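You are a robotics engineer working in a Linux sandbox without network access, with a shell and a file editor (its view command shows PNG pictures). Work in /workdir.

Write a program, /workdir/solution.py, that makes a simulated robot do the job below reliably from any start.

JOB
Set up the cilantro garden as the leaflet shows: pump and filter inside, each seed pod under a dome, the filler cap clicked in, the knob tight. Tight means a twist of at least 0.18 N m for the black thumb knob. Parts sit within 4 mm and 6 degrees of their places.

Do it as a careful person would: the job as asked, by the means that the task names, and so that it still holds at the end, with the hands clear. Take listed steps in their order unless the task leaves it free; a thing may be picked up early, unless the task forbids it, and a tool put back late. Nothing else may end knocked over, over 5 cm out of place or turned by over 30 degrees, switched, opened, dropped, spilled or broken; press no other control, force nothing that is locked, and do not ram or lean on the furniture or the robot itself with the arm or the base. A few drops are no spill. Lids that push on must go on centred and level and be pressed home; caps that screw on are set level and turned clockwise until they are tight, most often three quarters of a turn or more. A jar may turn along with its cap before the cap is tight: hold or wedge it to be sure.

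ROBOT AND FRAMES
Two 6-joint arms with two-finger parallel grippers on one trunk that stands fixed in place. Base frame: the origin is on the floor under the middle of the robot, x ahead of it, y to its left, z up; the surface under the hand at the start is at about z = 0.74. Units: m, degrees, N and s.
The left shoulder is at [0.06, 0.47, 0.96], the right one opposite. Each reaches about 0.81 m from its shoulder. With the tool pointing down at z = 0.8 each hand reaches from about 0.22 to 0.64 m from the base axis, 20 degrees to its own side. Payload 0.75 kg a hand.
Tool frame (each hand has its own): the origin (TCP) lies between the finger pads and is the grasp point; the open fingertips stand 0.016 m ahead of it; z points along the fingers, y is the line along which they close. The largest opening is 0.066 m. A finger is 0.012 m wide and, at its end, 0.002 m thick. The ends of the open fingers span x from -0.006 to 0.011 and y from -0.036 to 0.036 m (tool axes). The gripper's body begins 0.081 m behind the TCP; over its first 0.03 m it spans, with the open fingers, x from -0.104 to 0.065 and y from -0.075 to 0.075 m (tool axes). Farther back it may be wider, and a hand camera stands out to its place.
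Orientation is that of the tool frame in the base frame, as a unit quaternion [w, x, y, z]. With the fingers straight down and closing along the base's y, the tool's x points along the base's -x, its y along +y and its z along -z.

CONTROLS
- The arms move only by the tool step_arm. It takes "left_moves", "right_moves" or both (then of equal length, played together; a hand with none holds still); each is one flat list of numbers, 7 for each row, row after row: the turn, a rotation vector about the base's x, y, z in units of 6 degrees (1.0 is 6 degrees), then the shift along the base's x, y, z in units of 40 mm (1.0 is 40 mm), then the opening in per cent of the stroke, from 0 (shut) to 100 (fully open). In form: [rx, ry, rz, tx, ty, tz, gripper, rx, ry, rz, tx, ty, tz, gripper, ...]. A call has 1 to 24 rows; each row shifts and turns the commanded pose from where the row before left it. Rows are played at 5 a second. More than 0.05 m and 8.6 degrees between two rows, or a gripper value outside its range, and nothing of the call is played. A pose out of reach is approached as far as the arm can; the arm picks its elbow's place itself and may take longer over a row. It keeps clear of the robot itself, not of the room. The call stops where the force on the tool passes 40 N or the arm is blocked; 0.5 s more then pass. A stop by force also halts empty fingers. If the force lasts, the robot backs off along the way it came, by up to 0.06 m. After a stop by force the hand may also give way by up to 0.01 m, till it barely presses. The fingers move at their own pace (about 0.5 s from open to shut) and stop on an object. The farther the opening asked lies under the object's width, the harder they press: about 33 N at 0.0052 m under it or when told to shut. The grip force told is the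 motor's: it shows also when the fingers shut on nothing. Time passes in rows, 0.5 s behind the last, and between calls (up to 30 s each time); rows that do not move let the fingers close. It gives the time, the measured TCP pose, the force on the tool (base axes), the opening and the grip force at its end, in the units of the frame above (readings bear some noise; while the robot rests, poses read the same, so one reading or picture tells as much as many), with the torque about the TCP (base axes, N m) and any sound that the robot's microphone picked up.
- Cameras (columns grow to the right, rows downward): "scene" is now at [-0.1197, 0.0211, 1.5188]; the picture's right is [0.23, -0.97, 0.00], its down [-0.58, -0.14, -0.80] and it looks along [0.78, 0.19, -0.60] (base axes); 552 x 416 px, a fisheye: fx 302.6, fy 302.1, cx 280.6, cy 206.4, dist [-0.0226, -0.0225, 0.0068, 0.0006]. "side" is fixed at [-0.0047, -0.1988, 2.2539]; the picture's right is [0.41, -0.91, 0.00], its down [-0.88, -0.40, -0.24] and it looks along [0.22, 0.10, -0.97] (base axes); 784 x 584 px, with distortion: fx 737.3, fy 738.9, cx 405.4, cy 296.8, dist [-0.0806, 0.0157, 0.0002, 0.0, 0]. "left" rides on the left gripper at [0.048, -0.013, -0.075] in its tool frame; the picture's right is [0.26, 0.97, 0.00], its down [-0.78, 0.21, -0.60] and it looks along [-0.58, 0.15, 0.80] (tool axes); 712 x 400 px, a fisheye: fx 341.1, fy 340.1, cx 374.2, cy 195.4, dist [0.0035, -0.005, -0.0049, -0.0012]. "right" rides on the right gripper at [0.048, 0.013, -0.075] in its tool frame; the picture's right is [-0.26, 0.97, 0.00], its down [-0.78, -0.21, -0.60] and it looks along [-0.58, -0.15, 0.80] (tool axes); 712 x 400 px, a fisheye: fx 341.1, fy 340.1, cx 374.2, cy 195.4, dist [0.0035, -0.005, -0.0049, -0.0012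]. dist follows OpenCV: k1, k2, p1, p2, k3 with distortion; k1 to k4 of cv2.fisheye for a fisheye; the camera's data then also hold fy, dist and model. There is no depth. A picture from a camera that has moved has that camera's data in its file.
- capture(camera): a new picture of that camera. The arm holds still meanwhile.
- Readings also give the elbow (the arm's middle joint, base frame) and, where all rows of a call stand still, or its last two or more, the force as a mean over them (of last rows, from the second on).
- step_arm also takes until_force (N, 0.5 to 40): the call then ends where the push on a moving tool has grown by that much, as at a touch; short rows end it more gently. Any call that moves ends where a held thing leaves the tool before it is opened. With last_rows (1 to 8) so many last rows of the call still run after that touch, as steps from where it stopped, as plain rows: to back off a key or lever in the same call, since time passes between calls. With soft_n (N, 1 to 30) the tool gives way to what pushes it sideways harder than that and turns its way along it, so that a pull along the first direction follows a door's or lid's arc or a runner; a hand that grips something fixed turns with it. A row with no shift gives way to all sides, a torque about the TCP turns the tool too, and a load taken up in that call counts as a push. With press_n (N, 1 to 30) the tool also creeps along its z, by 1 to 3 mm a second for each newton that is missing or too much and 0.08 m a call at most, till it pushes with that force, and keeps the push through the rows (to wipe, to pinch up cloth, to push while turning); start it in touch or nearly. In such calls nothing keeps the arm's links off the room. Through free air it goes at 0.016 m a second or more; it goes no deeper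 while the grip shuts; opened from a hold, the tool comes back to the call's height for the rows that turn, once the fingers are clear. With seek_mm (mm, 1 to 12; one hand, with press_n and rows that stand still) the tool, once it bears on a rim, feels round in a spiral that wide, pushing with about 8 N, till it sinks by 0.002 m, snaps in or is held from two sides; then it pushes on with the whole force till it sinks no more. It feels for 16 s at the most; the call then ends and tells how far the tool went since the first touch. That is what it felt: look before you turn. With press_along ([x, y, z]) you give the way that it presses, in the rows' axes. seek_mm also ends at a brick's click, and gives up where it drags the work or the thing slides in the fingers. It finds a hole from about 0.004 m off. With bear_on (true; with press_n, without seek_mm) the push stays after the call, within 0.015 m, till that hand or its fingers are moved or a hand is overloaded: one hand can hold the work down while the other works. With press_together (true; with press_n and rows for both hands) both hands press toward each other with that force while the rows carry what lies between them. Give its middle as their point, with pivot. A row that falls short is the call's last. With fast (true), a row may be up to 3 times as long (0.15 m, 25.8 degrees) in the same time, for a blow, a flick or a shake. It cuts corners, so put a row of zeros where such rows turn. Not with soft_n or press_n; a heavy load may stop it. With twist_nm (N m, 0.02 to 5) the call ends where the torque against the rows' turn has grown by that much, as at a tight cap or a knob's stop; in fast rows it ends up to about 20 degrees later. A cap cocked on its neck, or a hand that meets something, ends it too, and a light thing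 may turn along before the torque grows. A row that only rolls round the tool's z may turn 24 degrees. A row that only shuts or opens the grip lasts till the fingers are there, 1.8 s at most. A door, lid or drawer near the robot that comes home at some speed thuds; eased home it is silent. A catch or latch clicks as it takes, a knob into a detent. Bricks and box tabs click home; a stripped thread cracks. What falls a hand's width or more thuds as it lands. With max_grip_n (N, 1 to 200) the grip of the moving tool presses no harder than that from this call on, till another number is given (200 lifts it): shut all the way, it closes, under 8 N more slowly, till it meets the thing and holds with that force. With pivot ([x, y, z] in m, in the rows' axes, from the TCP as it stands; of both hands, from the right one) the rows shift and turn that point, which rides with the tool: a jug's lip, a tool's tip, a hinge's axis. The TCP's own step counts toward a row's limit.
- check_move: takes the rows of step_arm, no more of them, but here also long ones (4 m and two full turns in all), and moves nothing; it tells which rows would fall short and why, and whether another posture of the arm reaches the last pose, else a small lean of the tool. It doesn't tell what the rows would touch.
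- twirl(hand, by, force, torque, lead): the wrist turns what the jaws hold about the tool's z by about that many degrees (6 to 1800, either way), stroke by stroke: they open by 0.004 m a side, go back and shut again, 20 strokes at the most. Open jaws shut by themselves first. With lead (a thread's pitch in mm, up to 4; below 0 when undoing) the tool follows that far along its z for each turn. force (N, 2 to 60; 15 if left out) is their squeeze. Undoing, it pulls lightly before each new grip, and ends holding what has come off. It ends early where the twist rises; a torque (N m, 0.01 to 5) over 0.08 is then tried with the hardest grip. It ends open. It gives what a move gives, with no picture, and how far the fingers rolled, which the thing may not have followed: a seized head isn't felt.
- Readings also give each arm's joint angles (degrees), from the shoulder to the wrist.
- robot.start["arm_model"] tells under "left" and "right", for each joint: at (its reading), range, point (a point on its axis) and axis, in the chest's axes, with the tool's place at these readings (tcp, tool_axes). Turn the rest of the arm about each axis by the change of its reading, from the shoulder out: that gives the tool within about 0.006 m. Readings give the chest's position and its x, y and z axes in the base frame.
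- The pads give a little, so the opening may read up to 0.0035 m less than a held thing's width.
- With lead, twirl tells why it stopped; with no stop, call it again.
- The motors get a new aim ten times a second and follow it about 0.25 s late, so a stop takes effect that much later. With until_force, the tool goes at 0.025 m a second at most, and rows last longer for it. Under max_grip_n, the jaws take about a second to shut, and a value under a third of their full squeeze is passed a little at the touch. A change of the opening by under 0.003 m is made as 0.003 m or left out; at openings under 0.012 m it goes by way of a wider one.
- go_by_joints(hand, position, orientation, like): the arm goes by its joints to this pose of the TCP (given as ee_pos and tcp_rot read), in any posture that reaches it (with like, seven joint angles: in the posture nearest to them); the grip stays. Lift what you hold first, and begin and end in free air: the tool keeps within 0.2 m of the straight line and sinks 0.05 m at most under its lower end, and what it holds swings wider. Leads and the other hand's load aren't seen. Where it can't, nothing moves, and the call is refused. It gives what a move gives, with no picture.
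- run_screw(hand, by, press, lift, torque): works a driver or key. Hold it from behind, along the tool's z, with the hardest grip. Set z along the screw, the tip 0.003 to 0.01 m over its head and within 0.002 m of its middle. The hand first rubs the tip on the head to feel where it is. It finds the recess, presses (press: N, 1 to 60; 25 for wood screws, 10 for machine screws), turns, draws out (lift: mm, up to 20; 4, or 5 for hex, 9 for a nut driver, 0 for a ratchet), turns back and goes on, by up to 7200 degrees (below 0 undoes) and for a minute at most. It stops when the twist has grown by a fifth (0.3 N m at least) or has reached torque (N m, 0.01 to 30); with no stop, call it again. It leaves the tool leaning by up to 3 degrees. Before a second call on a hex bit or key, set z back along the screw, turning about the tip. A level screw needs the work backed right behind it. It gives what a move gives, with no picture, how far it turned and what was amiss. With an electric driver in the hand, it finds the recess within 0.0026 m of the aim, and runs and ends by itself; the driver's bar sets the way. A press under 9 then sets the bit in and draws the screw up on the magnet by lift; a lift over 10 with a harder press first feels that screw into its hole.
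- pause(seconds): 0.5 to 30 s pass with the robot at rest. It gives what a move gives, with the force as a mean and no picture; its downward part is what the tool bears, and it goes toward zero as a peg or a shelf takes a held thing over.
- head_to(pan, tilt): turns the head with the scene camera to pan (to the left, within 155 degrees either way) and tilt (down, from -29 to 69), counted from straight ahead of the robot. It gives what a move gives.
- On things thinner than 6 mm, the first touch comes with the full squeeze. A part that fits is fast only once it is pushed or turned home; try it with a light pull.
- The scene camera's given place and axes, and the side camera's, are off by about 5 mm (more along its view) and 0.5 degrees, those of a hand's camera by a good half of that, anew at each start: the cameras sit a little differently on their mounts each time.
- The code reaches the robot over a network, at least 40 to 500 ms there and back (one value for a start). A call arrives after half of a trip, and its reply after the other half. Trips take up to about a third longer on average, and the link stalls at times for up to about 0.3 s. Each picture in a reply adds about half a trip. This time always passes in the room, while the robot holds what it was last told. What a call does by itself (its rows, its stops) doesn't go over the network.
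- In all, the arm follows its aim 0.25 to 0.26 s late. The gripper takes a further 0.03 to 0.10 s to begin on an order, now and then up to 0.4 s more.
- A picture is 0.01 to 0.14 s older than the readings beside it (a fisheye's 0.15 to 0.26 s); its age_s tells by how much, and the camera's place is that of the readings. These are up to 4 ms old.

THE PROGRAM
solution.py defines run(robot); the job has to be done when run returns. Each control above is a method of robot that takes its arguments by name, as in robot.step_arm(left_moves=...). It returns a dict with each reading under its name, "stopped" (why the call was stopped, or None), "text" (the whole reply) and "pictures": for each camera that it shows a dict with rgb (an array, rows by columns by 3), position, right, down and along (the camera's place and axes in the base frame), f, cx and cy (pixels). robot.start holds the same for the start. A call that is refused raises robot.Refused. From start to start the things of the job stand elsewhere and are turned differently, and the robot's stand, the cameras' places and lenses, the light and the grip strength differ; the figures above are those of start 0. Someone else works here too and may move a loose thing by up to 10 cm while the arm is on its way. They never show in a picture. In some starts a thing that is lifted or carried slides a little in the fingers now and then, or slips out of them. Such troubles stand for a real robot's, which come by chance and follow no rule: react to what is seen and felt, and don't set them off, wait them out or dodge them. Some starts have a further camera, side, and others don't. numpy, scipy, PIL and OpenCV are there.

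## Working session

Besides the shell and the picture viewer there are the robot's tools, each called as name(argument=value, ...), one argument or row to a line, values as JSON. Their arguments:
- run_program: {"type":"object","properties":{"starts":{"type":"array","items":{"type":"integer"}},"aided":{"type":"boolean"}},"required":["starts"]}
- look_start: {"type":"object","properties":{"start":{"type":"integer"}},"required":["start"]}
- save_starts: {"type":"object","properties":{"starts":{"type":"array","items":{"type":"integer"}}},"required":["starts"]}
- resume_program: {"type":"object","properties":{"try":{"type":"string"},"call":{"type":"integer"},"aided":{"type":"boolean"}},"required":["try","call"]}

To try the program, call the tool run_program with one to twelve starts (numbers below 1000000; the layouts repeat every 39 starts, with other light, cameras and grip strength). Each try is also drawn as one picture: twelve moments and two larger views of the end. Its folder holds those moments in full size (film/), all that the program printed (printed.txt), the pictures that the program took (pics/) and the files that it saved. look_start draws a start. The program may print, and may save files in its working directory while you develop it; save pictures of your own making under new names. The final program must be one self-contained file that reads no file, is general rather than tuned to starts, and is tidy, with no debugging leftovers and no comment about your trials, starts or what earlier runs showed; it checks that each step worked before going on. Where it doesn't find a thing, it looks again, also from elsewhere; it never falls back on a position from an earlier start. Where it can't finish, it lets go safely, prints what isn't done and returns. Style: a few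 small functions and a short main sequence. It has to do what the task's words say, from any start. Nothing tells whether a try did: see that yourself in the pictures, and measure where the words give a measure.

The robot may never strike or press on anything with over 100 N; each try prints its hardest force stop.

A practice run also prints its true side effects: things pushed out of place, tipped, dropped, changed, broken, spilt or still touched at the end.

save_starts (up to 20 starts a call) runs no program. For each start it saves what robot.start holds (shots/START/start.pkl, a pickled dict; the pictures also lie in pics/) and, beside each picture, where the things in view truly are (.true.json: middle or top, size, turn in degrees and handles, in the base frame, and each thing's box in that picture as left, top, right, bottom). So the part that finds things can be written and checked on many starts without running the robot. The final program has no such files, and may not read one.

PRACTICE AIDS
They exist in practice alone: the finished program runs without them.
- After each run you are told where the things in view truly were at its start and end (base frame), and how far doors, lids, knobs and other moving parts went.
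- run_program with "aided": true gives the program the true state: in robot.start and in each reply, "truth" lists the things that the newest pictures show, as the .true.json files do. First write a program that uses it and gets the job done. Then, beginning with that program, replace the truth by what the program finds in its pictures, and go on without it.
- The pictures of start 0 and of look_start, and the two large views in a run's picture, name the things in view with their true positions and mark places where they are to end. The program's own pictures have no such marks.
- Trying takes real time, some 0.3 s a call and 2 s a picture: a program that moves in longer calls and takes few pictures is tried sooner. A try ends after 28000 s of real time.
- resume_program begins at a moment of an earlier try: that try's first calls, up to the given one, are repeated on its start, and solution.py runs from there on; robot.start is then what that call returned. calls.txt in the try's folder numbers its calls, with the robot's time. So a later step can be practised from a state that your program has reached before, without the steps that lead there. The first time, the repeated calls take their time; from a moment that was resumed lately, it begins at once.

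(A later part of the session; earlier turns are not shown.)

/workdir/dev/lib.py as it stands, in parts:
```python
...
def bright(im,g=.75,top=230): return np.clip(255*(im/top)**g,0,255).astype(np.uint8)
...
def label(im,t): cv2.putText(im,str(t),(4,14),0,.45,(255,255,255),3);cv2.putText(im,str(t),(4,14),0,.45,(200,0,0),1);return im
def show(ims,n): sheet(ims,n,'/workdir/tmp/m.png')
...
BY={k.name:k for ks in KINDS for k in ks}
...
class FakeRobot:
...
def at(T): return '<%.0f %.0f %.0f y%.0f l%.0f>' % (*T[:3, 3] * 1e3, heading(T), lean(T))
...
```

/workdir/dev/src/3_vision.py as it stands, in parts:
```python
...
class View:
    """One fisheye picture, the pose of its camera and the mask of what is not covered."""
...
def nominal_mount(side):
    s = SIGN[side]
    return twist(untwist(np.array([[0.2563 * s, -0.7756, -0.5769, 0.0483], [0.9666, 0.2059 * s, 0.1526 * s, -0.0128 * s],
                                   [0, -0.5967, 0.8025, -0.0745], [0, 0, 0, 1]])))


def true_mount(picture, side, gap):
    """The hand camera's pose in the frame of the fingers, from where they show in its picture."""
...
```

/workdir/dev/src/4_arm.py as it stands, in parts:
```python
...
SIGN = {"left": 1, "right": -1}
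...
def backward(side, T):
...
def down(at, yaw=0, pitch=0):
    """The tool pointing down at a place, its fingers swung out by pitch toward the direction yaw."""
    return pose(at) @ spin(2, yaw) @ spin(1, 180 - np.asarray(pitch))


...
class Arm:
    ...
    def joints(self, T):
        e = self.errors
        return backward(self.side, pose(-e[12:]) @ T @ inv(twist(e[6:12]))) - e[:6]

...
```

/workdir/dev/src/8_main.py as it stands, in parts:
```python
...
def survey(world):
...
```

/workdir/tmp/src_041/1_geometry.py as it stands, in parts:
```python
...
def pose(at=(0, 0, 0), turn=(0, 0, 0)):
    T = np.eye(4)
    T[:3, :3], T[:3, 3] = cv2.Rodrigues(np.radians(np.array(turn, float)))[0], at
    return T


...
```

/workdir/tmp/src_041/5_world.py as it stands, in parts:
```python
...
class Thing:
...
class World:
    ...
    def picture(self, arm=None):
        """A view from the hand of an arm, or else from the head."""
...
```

View /workdir/runs/041_start30/film.png

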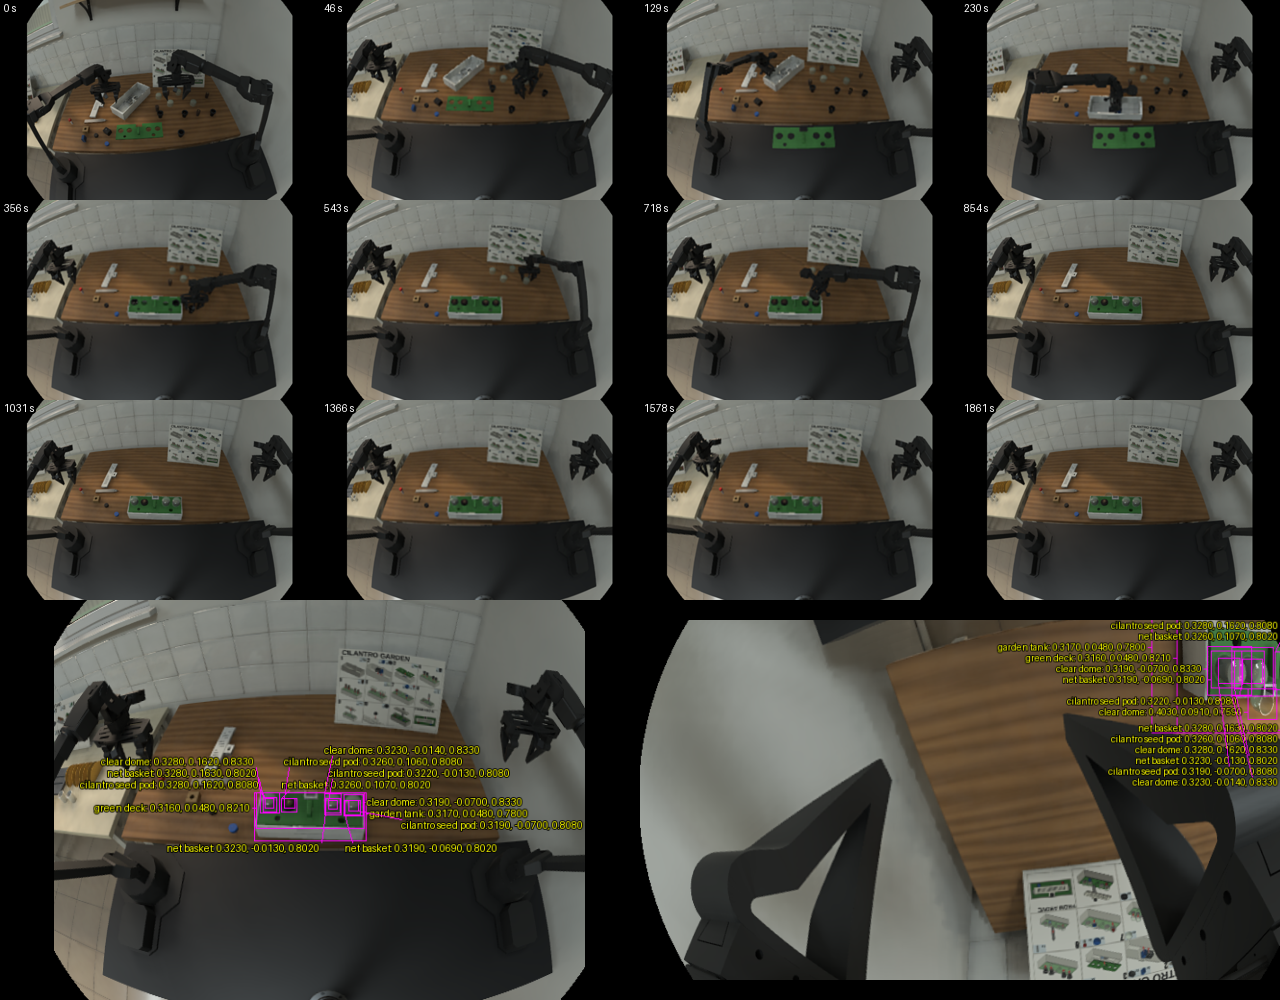

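View /workdir/runs/041_start36/film.png

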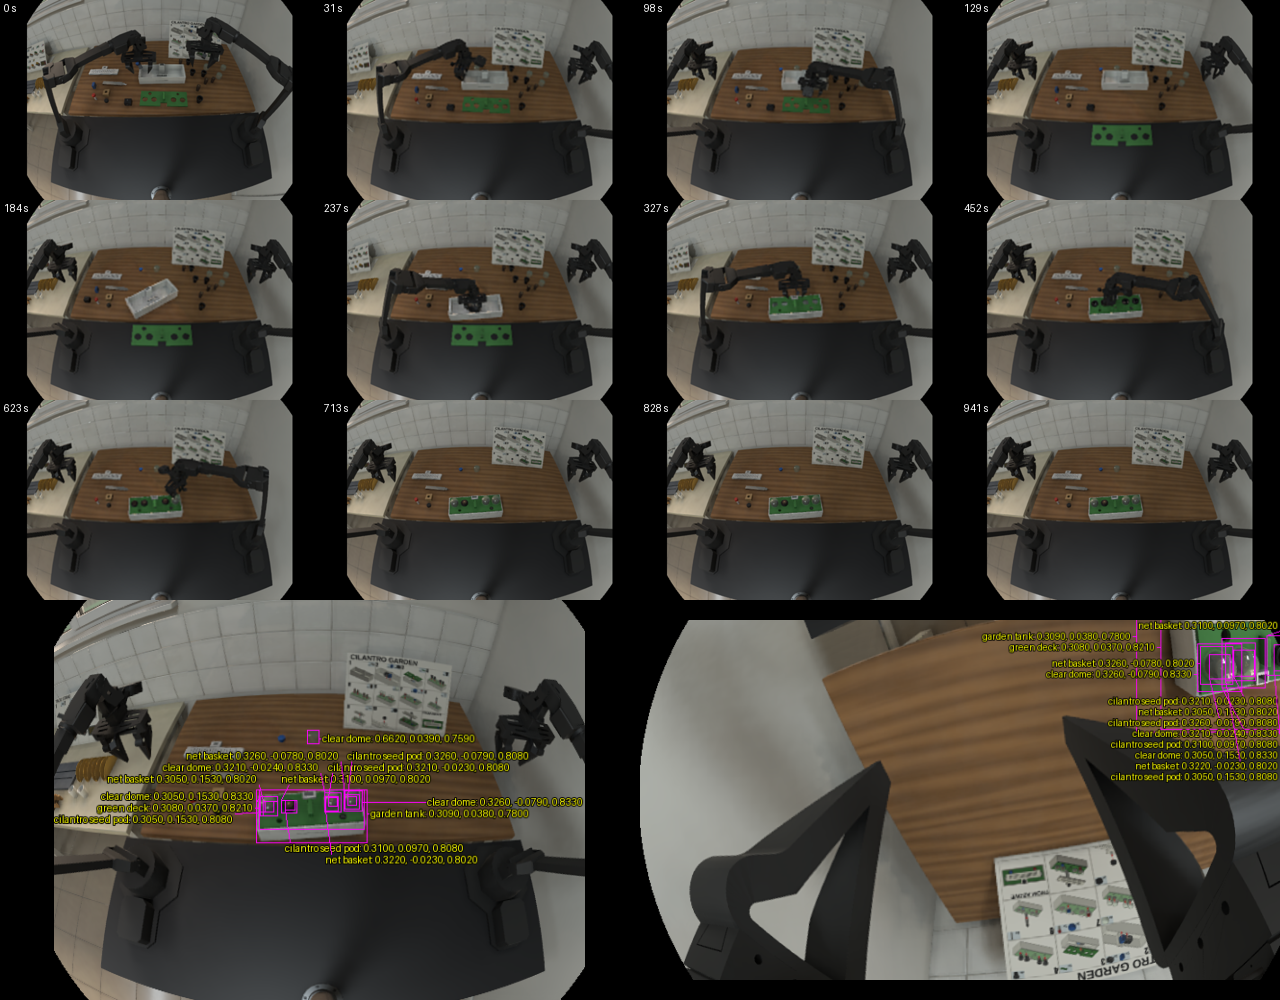

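View /workdir/runs/041_start38/film.png

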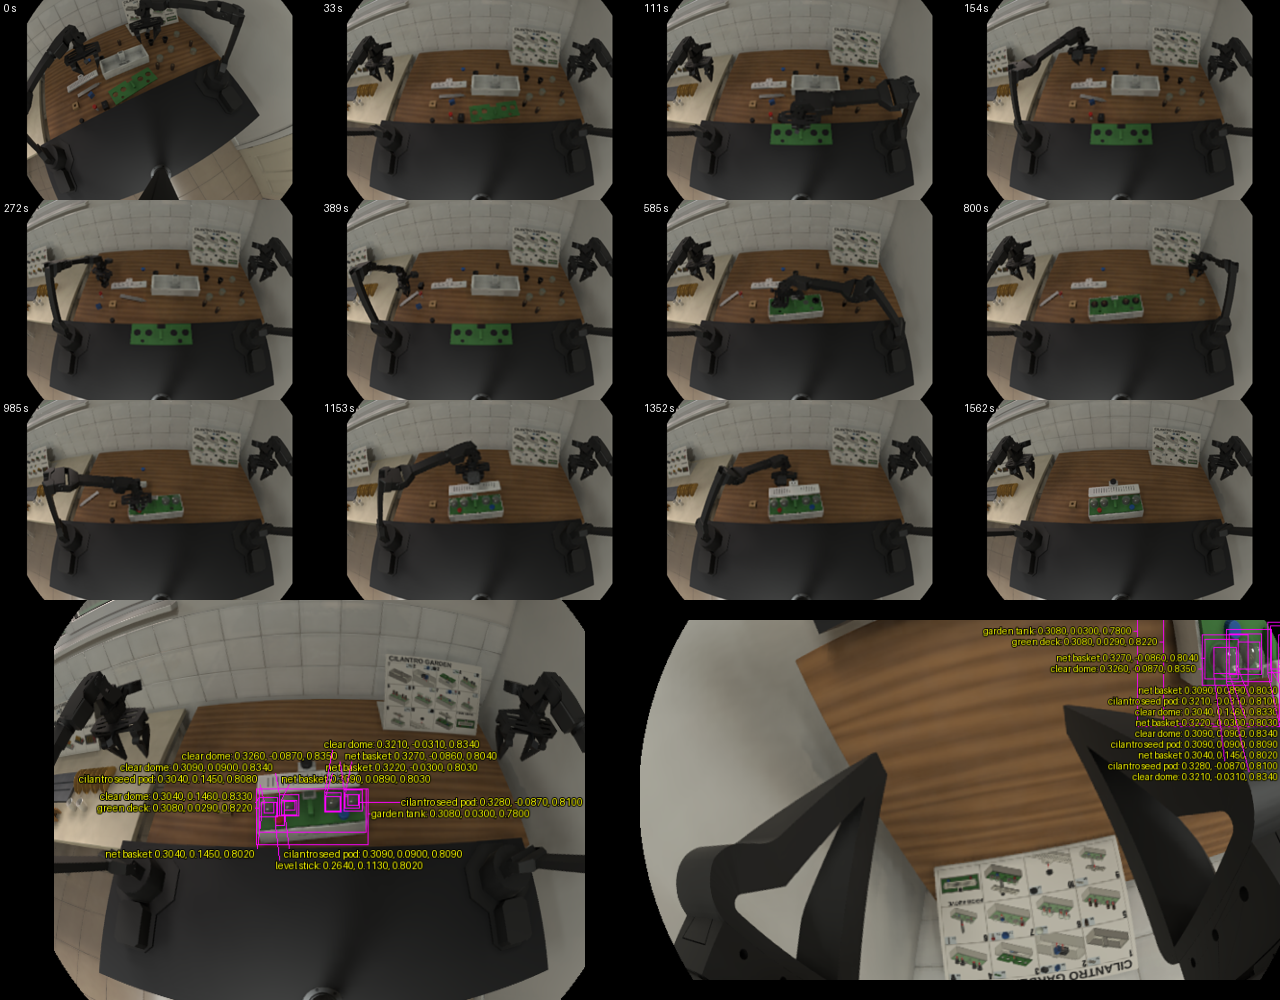

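```bash
cd /workdir/dev; . ~/.env; ls ../runs/041_start30/pics | head -20; cat > rp.py <<'EOF'
"""replay of final-build runs from their pictures"""
from lib import *
import lib,json,os
def pics(run):
    out=[]
    for f in sorted(glob.glob(f'/workdir/runs/{run}/pics/*.json')):
        n,name=os.path.basename(f)[:-5].split('_');out.append((int(n),name,f))
    return sorted(out)
def load(f): return dict(json.load(open(f)),rgb=cv2.imread(f[:-5]+'.png')[...,::-1].copy())
class R:
    start=FakeRobot.start
    def pause(s,seconds): return s.start
    def capture(s,camera): return {'pictures':{camera:s.next}}
def shoot(w,name,f,gap=.066):
    p=w.robot.next=load(f)
    if name=='scene':
        return w.picture()
    a=w.arms[name=='right'];a.gap=gap;a.q=backward(name,View(p).pose@inv(nominal_mount(name)));a.note=lambda r:0
    v=w.picture(a);a.q=a.joints(down((0.25,0.42*SIGN[a.side],1.1)));del a.note;return v
def surveyed(run):
    c=f'/workdir/tmp/w_{run}.pkl'
    w=World(R());P=[p for p in pics(run) if p[0]>0][:15]
    for a in w.arms:
        a.q=a.joints(down((0.25,0.42*SIGN[a.side],1.1)));a.mount=true_mount(load([p for p in pics(run) if p[1]==a.side][0][2]),a.side,.066)
    if os.path.exists(c):
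        E,T,(w.wood,w.room,w.table,w.bare)=pickle.load(open(c,'rb'));w.things=[Thing(BY[n],U) for n,U in T]
        for r,e in zip(w.arms+[w.head],E): r.errors=e
        return w
    w.survey([shoot(w,n,f) for _,n,f in P])
    pickle.dump(([r.errors for r in w.arms+[w.head]],[(t.kind.name,t.pose) for t in w.things],(w.wood,w.room,w.table,w.bare)),open(c,'wb'))
    return w
if __name__=='__main__':
    w=surveyed(sys.argv[1]);print(len(w.things),' '.join(t.kind.name+at(t.pose) for t in w.things))
    for a in w.arms: print((a.errors*([1]*6+[1e3]*3+[1]*3+[1e3]*3)).round(1))
EOF
(OMP_NUM_THREADS=1 python rp.py 041_start30 > ../tmp/g0.txt 2>&1 &); OMP_NUM_THREADS=1 python rp.py 041_start36; sleep 5; cat ../tmp/g0.txt; ls ../runs/041_start30/pics | grep png | tr '\n' ' '; grep -n capture ../runs/041_start30/calls.txt | awk '{printf "%s@%s ", $1,$2}' | sed 's/[0-9]*://g'
```

```text
000_left.json
000_left.png
000_right.json
000_right.png
000_scene.json
000_scene.png
000_side.json
000_side.png
005_scene.json
005_scene.png
008_left.json
008_left.png
012_left.json
012_left.png
015_left.json
015_left.png
019_left.json
019_left.png
022_left.json
022_left.png
22 deck<353 -29 740 y87 l0> tank<535 -23 740 y-91 l0> lamp<650 417 740 y-95 l0> post<496 396 747 y-7 l90> gauge<364 422 740 y-0 l0> cap<667 156 740 y-0 l0> filter<468 458 740 y95 l0> basket<555 -239 740 y0 l0> basket<326 -247 740 y-1 l0> basket<544 -319 740 y-1 l0> pump<326 189 740 y87 l0> basket<666 -227 740 y-2 l0> knob<346 339 740 y-0 l0> pod<487 -376 740 y-0 l0> pod<417 -254 740 y-1 l0> pod<474 -321 740 y-1 l0> pod<664 -166 740 y-0 l0> dome<537 -443 740 y1 l0> dome<626 -363 740 y-0 l0> dome<625 -509 740 y-0 l0> dome<670 35 740 y0 l0> block<405 349 740 y89 l0>
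[-1.2  0.1 -0.4  2.5 -3.1  0.7  0.4  0.4  0.5 -0.   0.1  0.  -1.1  0.  -1. ]
[-1.5 -0.4  0.4  3.4 -0.4  2.4 -0.4 -0.4 -0.6  0.2 -0.   0.1  1.7 -0.7  0.9]
22 deck<372 82 740 y-92 l0> tank<624 128 740 y141 l0> lamp<631 362 740 y172 l0> post<476 477 747 y-0 l90> gauge<469 588 740 y-0 l0> cap<291 281 740 y0 l0> filter<329 448 740 y91 l0> basket<432 -415 740 y-0 l0> basket<309 -166 740 y0 l0> basket<452 -221 740 y-0 l0> pump<378 285 740 y55 l0> basket<471 -62 740 y0 l0> knob<357 364 740 y-0 l0> pod<604 -434 740 y0 l0> pod<447 -313 740 y0 l0> pod<670 -142 740 y-0 l0> pod<526 -48 740 y-0 l0> dome<551 -309 740 y0 l0> dome<677 -225 740 y-1 l0> dome<652 -72 740 y-0 l0> dome<570 -146 740 y0 l0> block<403 448 740 y-0 l0>
[-0.7  0.1 -0.1  0.8 -2.7 -0.5  0.1  0.2  0.4 -0.   0.2 -0.  -2.1  0.4  0.5]
[-1.4 -0.1 -0.3  2.5  0.9  0.   0.4  0.4 -0.1 -0.1  0.2 -0.   1.  -1.2  0.2]
000_left.png 000_right.png 000_scene.png 000_side.png 005_scene.png 008_left.png 012_left.png 015_left.png 019_left.png 022_left.png 026_left.png 029_left.png 034_right.png 038_right.png 041_right.png 045_right.png 048_right.png 052_right.png 055_right.png 061_left.png 073_left.png 081_left.png 085_left.png 100_scene.png 104_left.png 116_scene.png 119_left.png 129_left.png 142_left.png 145_left.png 153_left.png 166_left.png 169_left.png 177_left.png 188_left.png 192_right.png 201_right.png 212_right.png 217_left.png 225_left.png 234_left.png 238_right.png 250_right.png 259_right.png 262_right.png 272_right.png 280_right.png 285_right.png 292_right.png 303_right.png 306_right.png 314_right.png 324_right.png 327_right.png 336_right.png 348_right.png 351_right.png 360_right.png 368_right.png 372_right.png 382_right.png 392_right.png 396_right.png 399_right.png 402_scene.png 405_right.png 407_scene.png 410_right.png 413_right.png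 416_right.png 419_right.png 423_right.png 426_right.png 430_left.png 433_left.png 437_left.png 443_right.png 446_right.png 449_right.png 452_right.png 462_right.png 474_right.png 477_right.png 487_right.png 499_right.png 504_right.png 514_right.png 523_right.png 532_right.png 536_right.png 538_scene.png 541_right.png 544_right.png 547_right.png 551_left.png 554_left.png 559_left.png 564_right.png 567_right.png 570_right.png 574_left.png 578_left.png 581_left.png 585_right.png 588_right.png 591_right.png 597_left.png 600_left.png 603_left.png 605_scene.png 608_right.png 612_left.png 615_left.png 619_left.png 625_right.png 628_right.png 631_right.png 635_left.png 638_left.png 641_left.png 645_right.png 648_right.png 652_right.png 657_left.png 660_left.png 663_left.png 666_left.png 669_left.png 673_left.png 677_scene.png 680_right.png 683_right.png 686_right.png 690_left.png 693_left.png 697_left.png 703_right.png 706_right.png 709_right.png 713_left.png 716_left.png 719_left.png 723_right.png 726_right.png 729_right.png 735_left.png 738_left.png 741_left.png 743_scene.png 746_right.png 750_left.png 753_left.png 757_left.png 761_left.png 764_left.png 768_left.png 773_left.png 775_scene.png 778_left.png 781_left.png 784_left.png 787_left.png 790_left.png 794_left.png 798_left.png 801_left.png 805_left.png 811_right.png 814_right.png 817_right.png 821_left.png 824_left.png 827_left.png 831_right.png 834_right.png 837_right.png 843_left.png 846_left.png 849_left.png 851_scene.png 854_left.png 857_left.png 861_left.png 866_right.png 869_right.png 872_right.png 876_left.png 879_left.png 882_left.png 887_right.png 890_right.png 893_right.png 898_left.png 901_left.png 904_left.png 4@6.8 7@9.9 10@12.8 13@16.0 16@18.9 19@22.5 22@26.4 25@30.2 29@37.2 32@40.1 35@43.3 38@46.3 41@49.8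 44@53.8 47@57.5 51@96.1 61@109.0 68@117.5 71@123.4 83@146.0 86@154.8 96@173.7 99@179.9 108@192.5 119@208.3 122@214.6 129@226.5 140@243.6 143@249.9 150@258.6 160@277.3 164@286.4 172@298.6 182@310.7 186@320.6 194@332.2 202@342.2 206@351.2 217@364.4 225@374.6 228@381.2 237@395.4 245@405.2 249@415.7 256@426.6 266@438.3 269@444.6 277@458.6 286@470.0 289@474.8 298@487.1 309@500.2 312@504.7 320@517.0 328@527.2 332@537.8 341@551.2 351@568.8 354@571.8 357@574.9 360@580.1 363@590.4 365@594.4 368@602.5 371@606.4 374@610.4 377@623.0 380@626.9 383@630.9 387@645.2 390@649.2 394@659.0 399@685.6 402@689.5 405@693.5 408@707.5 417@719.7 429@739.0 432@746.7 441@761.2 453@781.1 458@797.1 467@810.4 476@825.7 485@842.5 488@849.1 490@854.3 493@863.6 496@867.5 499@871.5 503@885.7 506@889.7 510@899.5 515@919.3 518@923.3 521@927.3 525@946.0 528@950.0 531@953.9 535@973.6 538@977.7 541@982.3 546@1004.6 549@1008.6 552@1015.4 554@1030.8 557@1043.1 561@1052.9 564@1056.9 568@1067.0 573@1086.5 576@1090.4 579@1094.5 583@1109.7 586@1113.7 589@1117.6 593@1138.2 596@1142.2 599@1146.7 604@1164.5 607@1168.4 610@1175.2 613@1190.8 616@1194.8 620@1205.2 623@1220.9 626@1231.0 629@1235.0 632@1238.9 636@1252.1 639@1256.0 643@1265.8 648@1285.6 651@1289.6 654@1293.5 658@1311.9 661@1315.8 664@1319.8 668@1340.4 671@1344.3 674@1348.9 679@1370.9 682@1374.9 685@1381.7 687@1399.3 690@1411.5 694@1421.0 697@1424.9 701@1434.7 705@1451.4 708@1455.3 712@1464.5 716@1479.2 718@1483.8 721@1493.2 724@1499.7 727@1503.6 730@1516.0 733@1520.0 737@1530.6 741@1546.0 744@1549.9 748@1559.7 753@1582.4 756@1586.3 759@1590.3 763@1610.1 766@1614.1 769@1618.0 773@1637.8 776@1641.8 779@1646.4 784@1672.5 787@1676.5 790@1683.4 792@1706.6 795@1719.8 798@1723.7 802@1733.5 807@1752.0 810@1756.0 813@1760.0 817@1776.2 820@1780.2 823@1784.1 827@1802.4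 830@1806.6 833@1811.4 838@1830.9 841@1834.8 844@1841.6 
```

```bash
cd /workdir/dev; . ~/.env; cat > sheet.py <<'EOF'
from lib import *
run=sys.argv[1];ims=[]
for n in sys.argv[2:]:
    f=glob.glob(f'/workdir/runs/{run}/pics/{int(n):03d}_*.png')[0];im=bright(cv2.imread(f)[...,::-1])
    ims.append(label(cv2.resize(im,(534,300),interpolation=cv2.INTER_AREA),f.split('/')[-1]))
show(ims,3)
EOF
python sheet.py 041_start30 382 392 396 399 405 410 413 416 419 449 452 462 474 477 487 499 504 514 523 532 536
```

```text
(no output)
```

View /workdir/tmp/m.png

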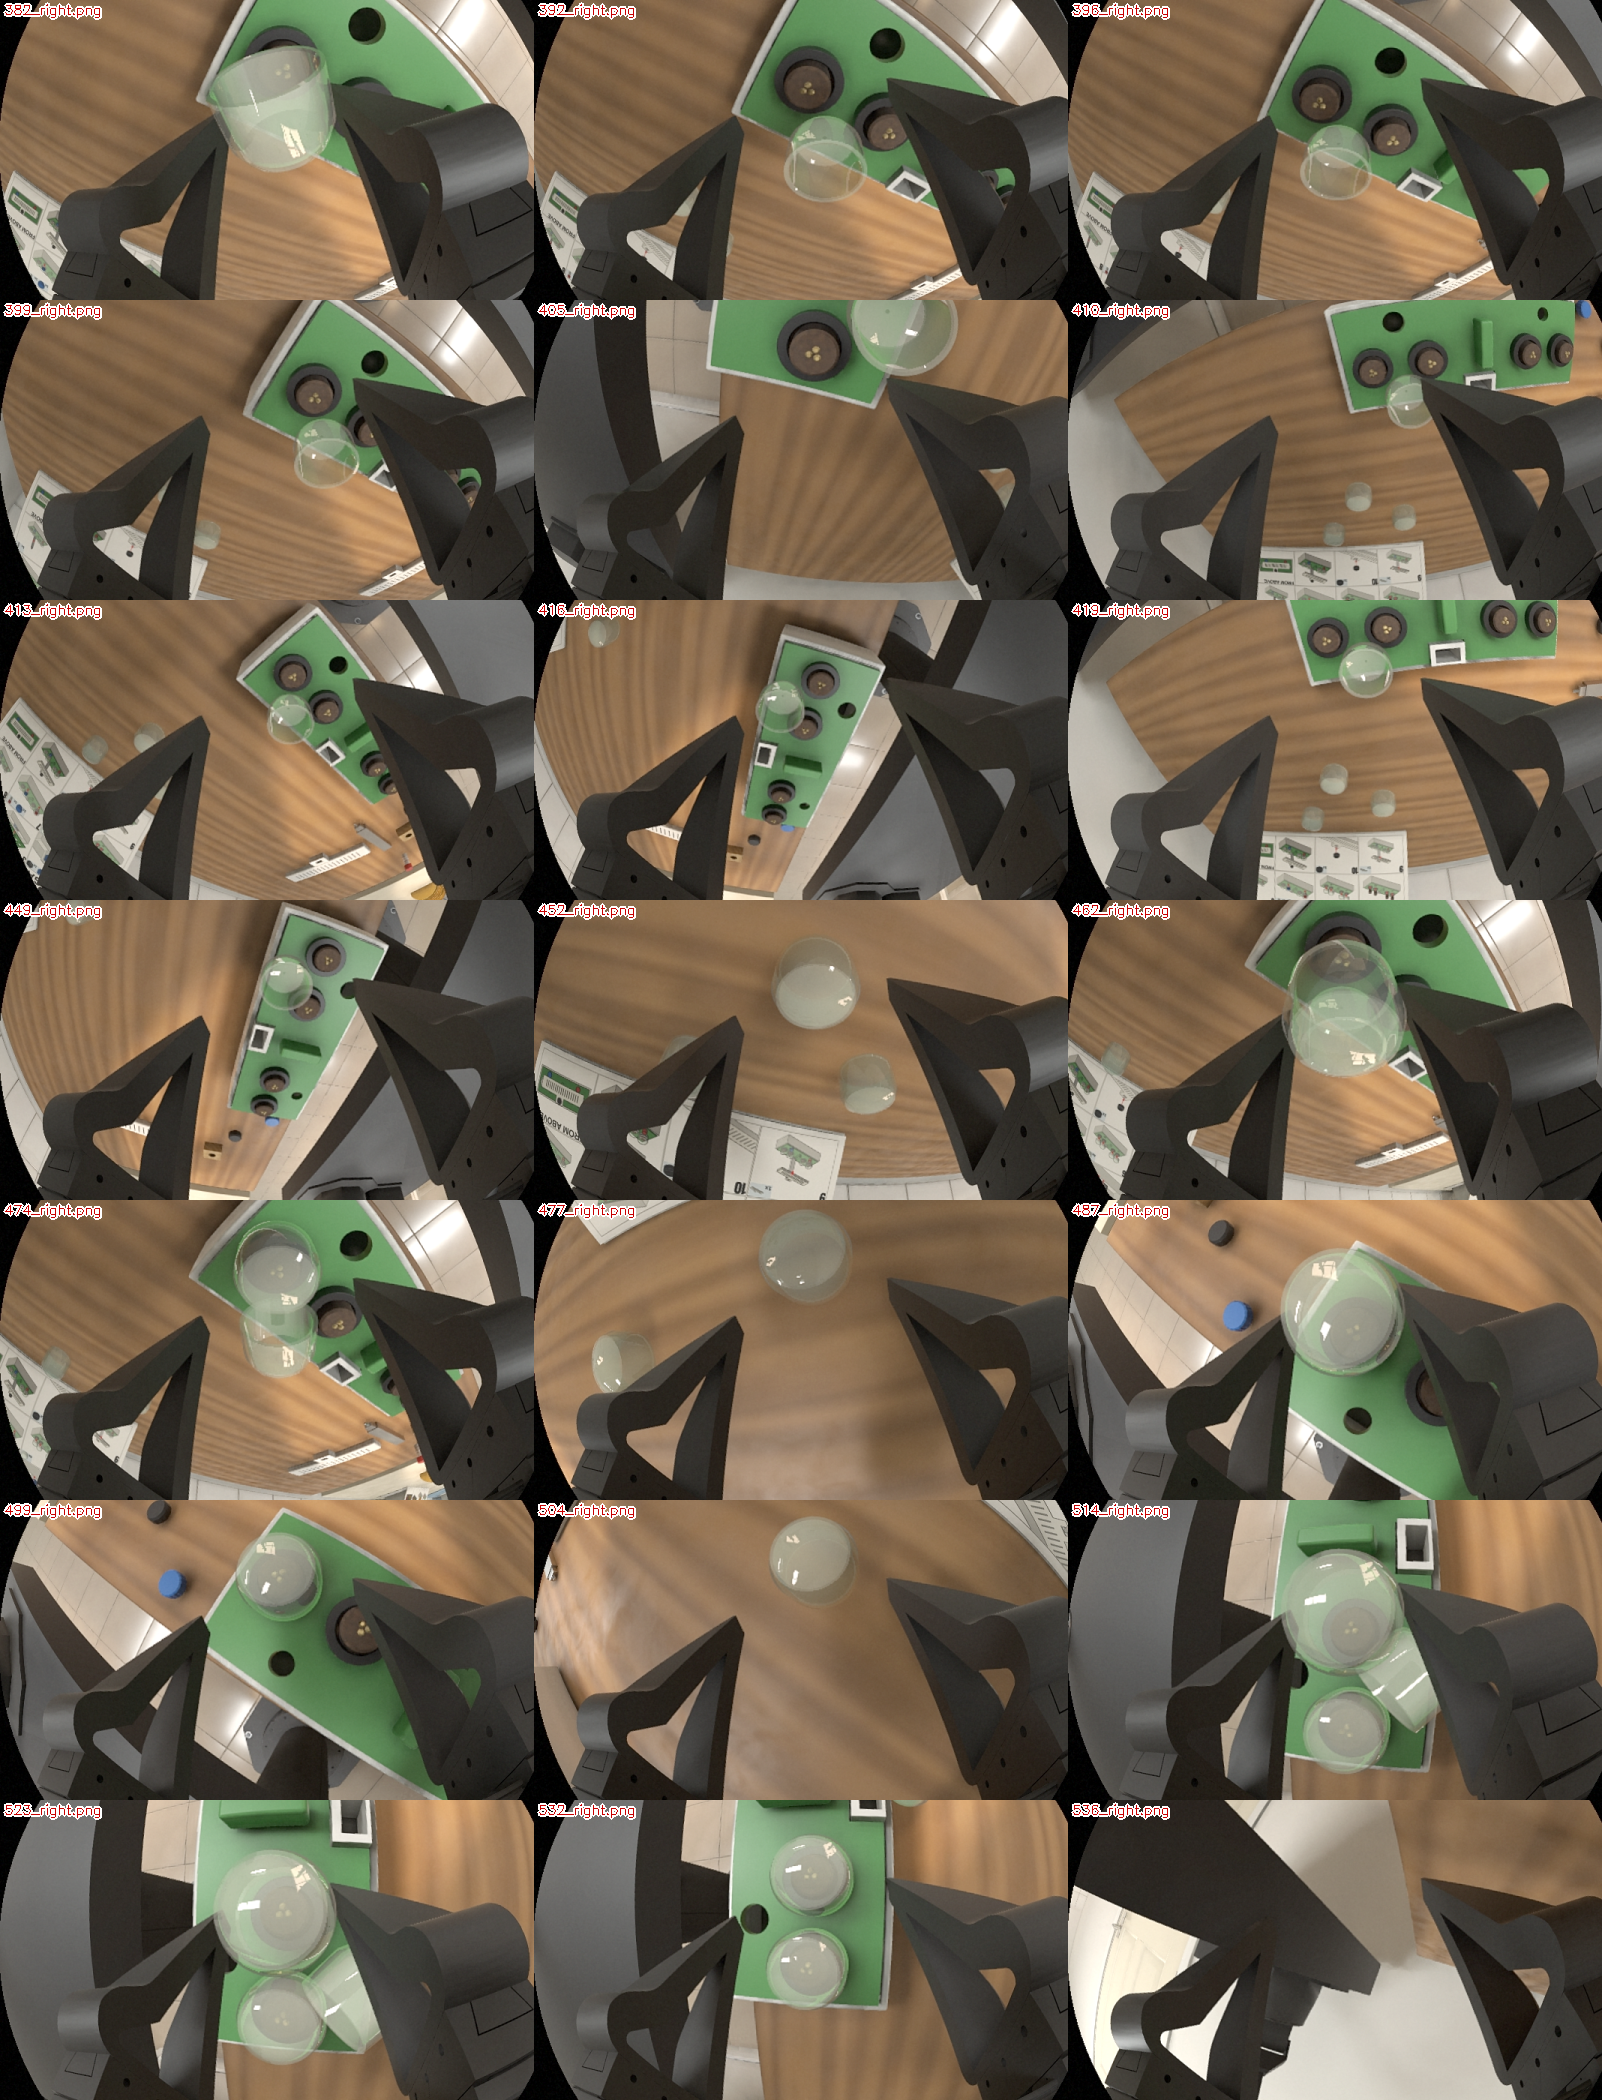

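```bash
cd /workdir/dev; . ~/.env; sed -n 329,354p ../runs/041_start30/calls.txt | tr '\n' ';'; python sheet.py 041_start30 368 372 382 541 544 547 551 554 559 564 567 570 574 578 581 585 588 591 597 600 603
```

```text
329 534.1 s step_arm;330 536.5 s step_arm;331 537.6 s pause;332 537.8 s capture;333 539.9 s step_arm;334 540.8 s step_arm;335 542.2 s step_arm;336 543.0 s step_arm;337 544.6 s step_arm;338 545.9 s step_arm;339 550.0 s step_arm;340 551.1 s pause;341 551.2 s capture;342 553.6 s step_arm;343 554.4 s step_arm;344 560.0 s step_arm;345 562.2 s step_arm;346 564.0 s step_arm;347 565.1 s step_arm;348 566.7 s step_arm;349 567.5 s step_arm;350 568.6 s pause;351 568.8 s capture;352 570.6 s step_arm;353 571.7 s pause;354 571.8 s capture;
```

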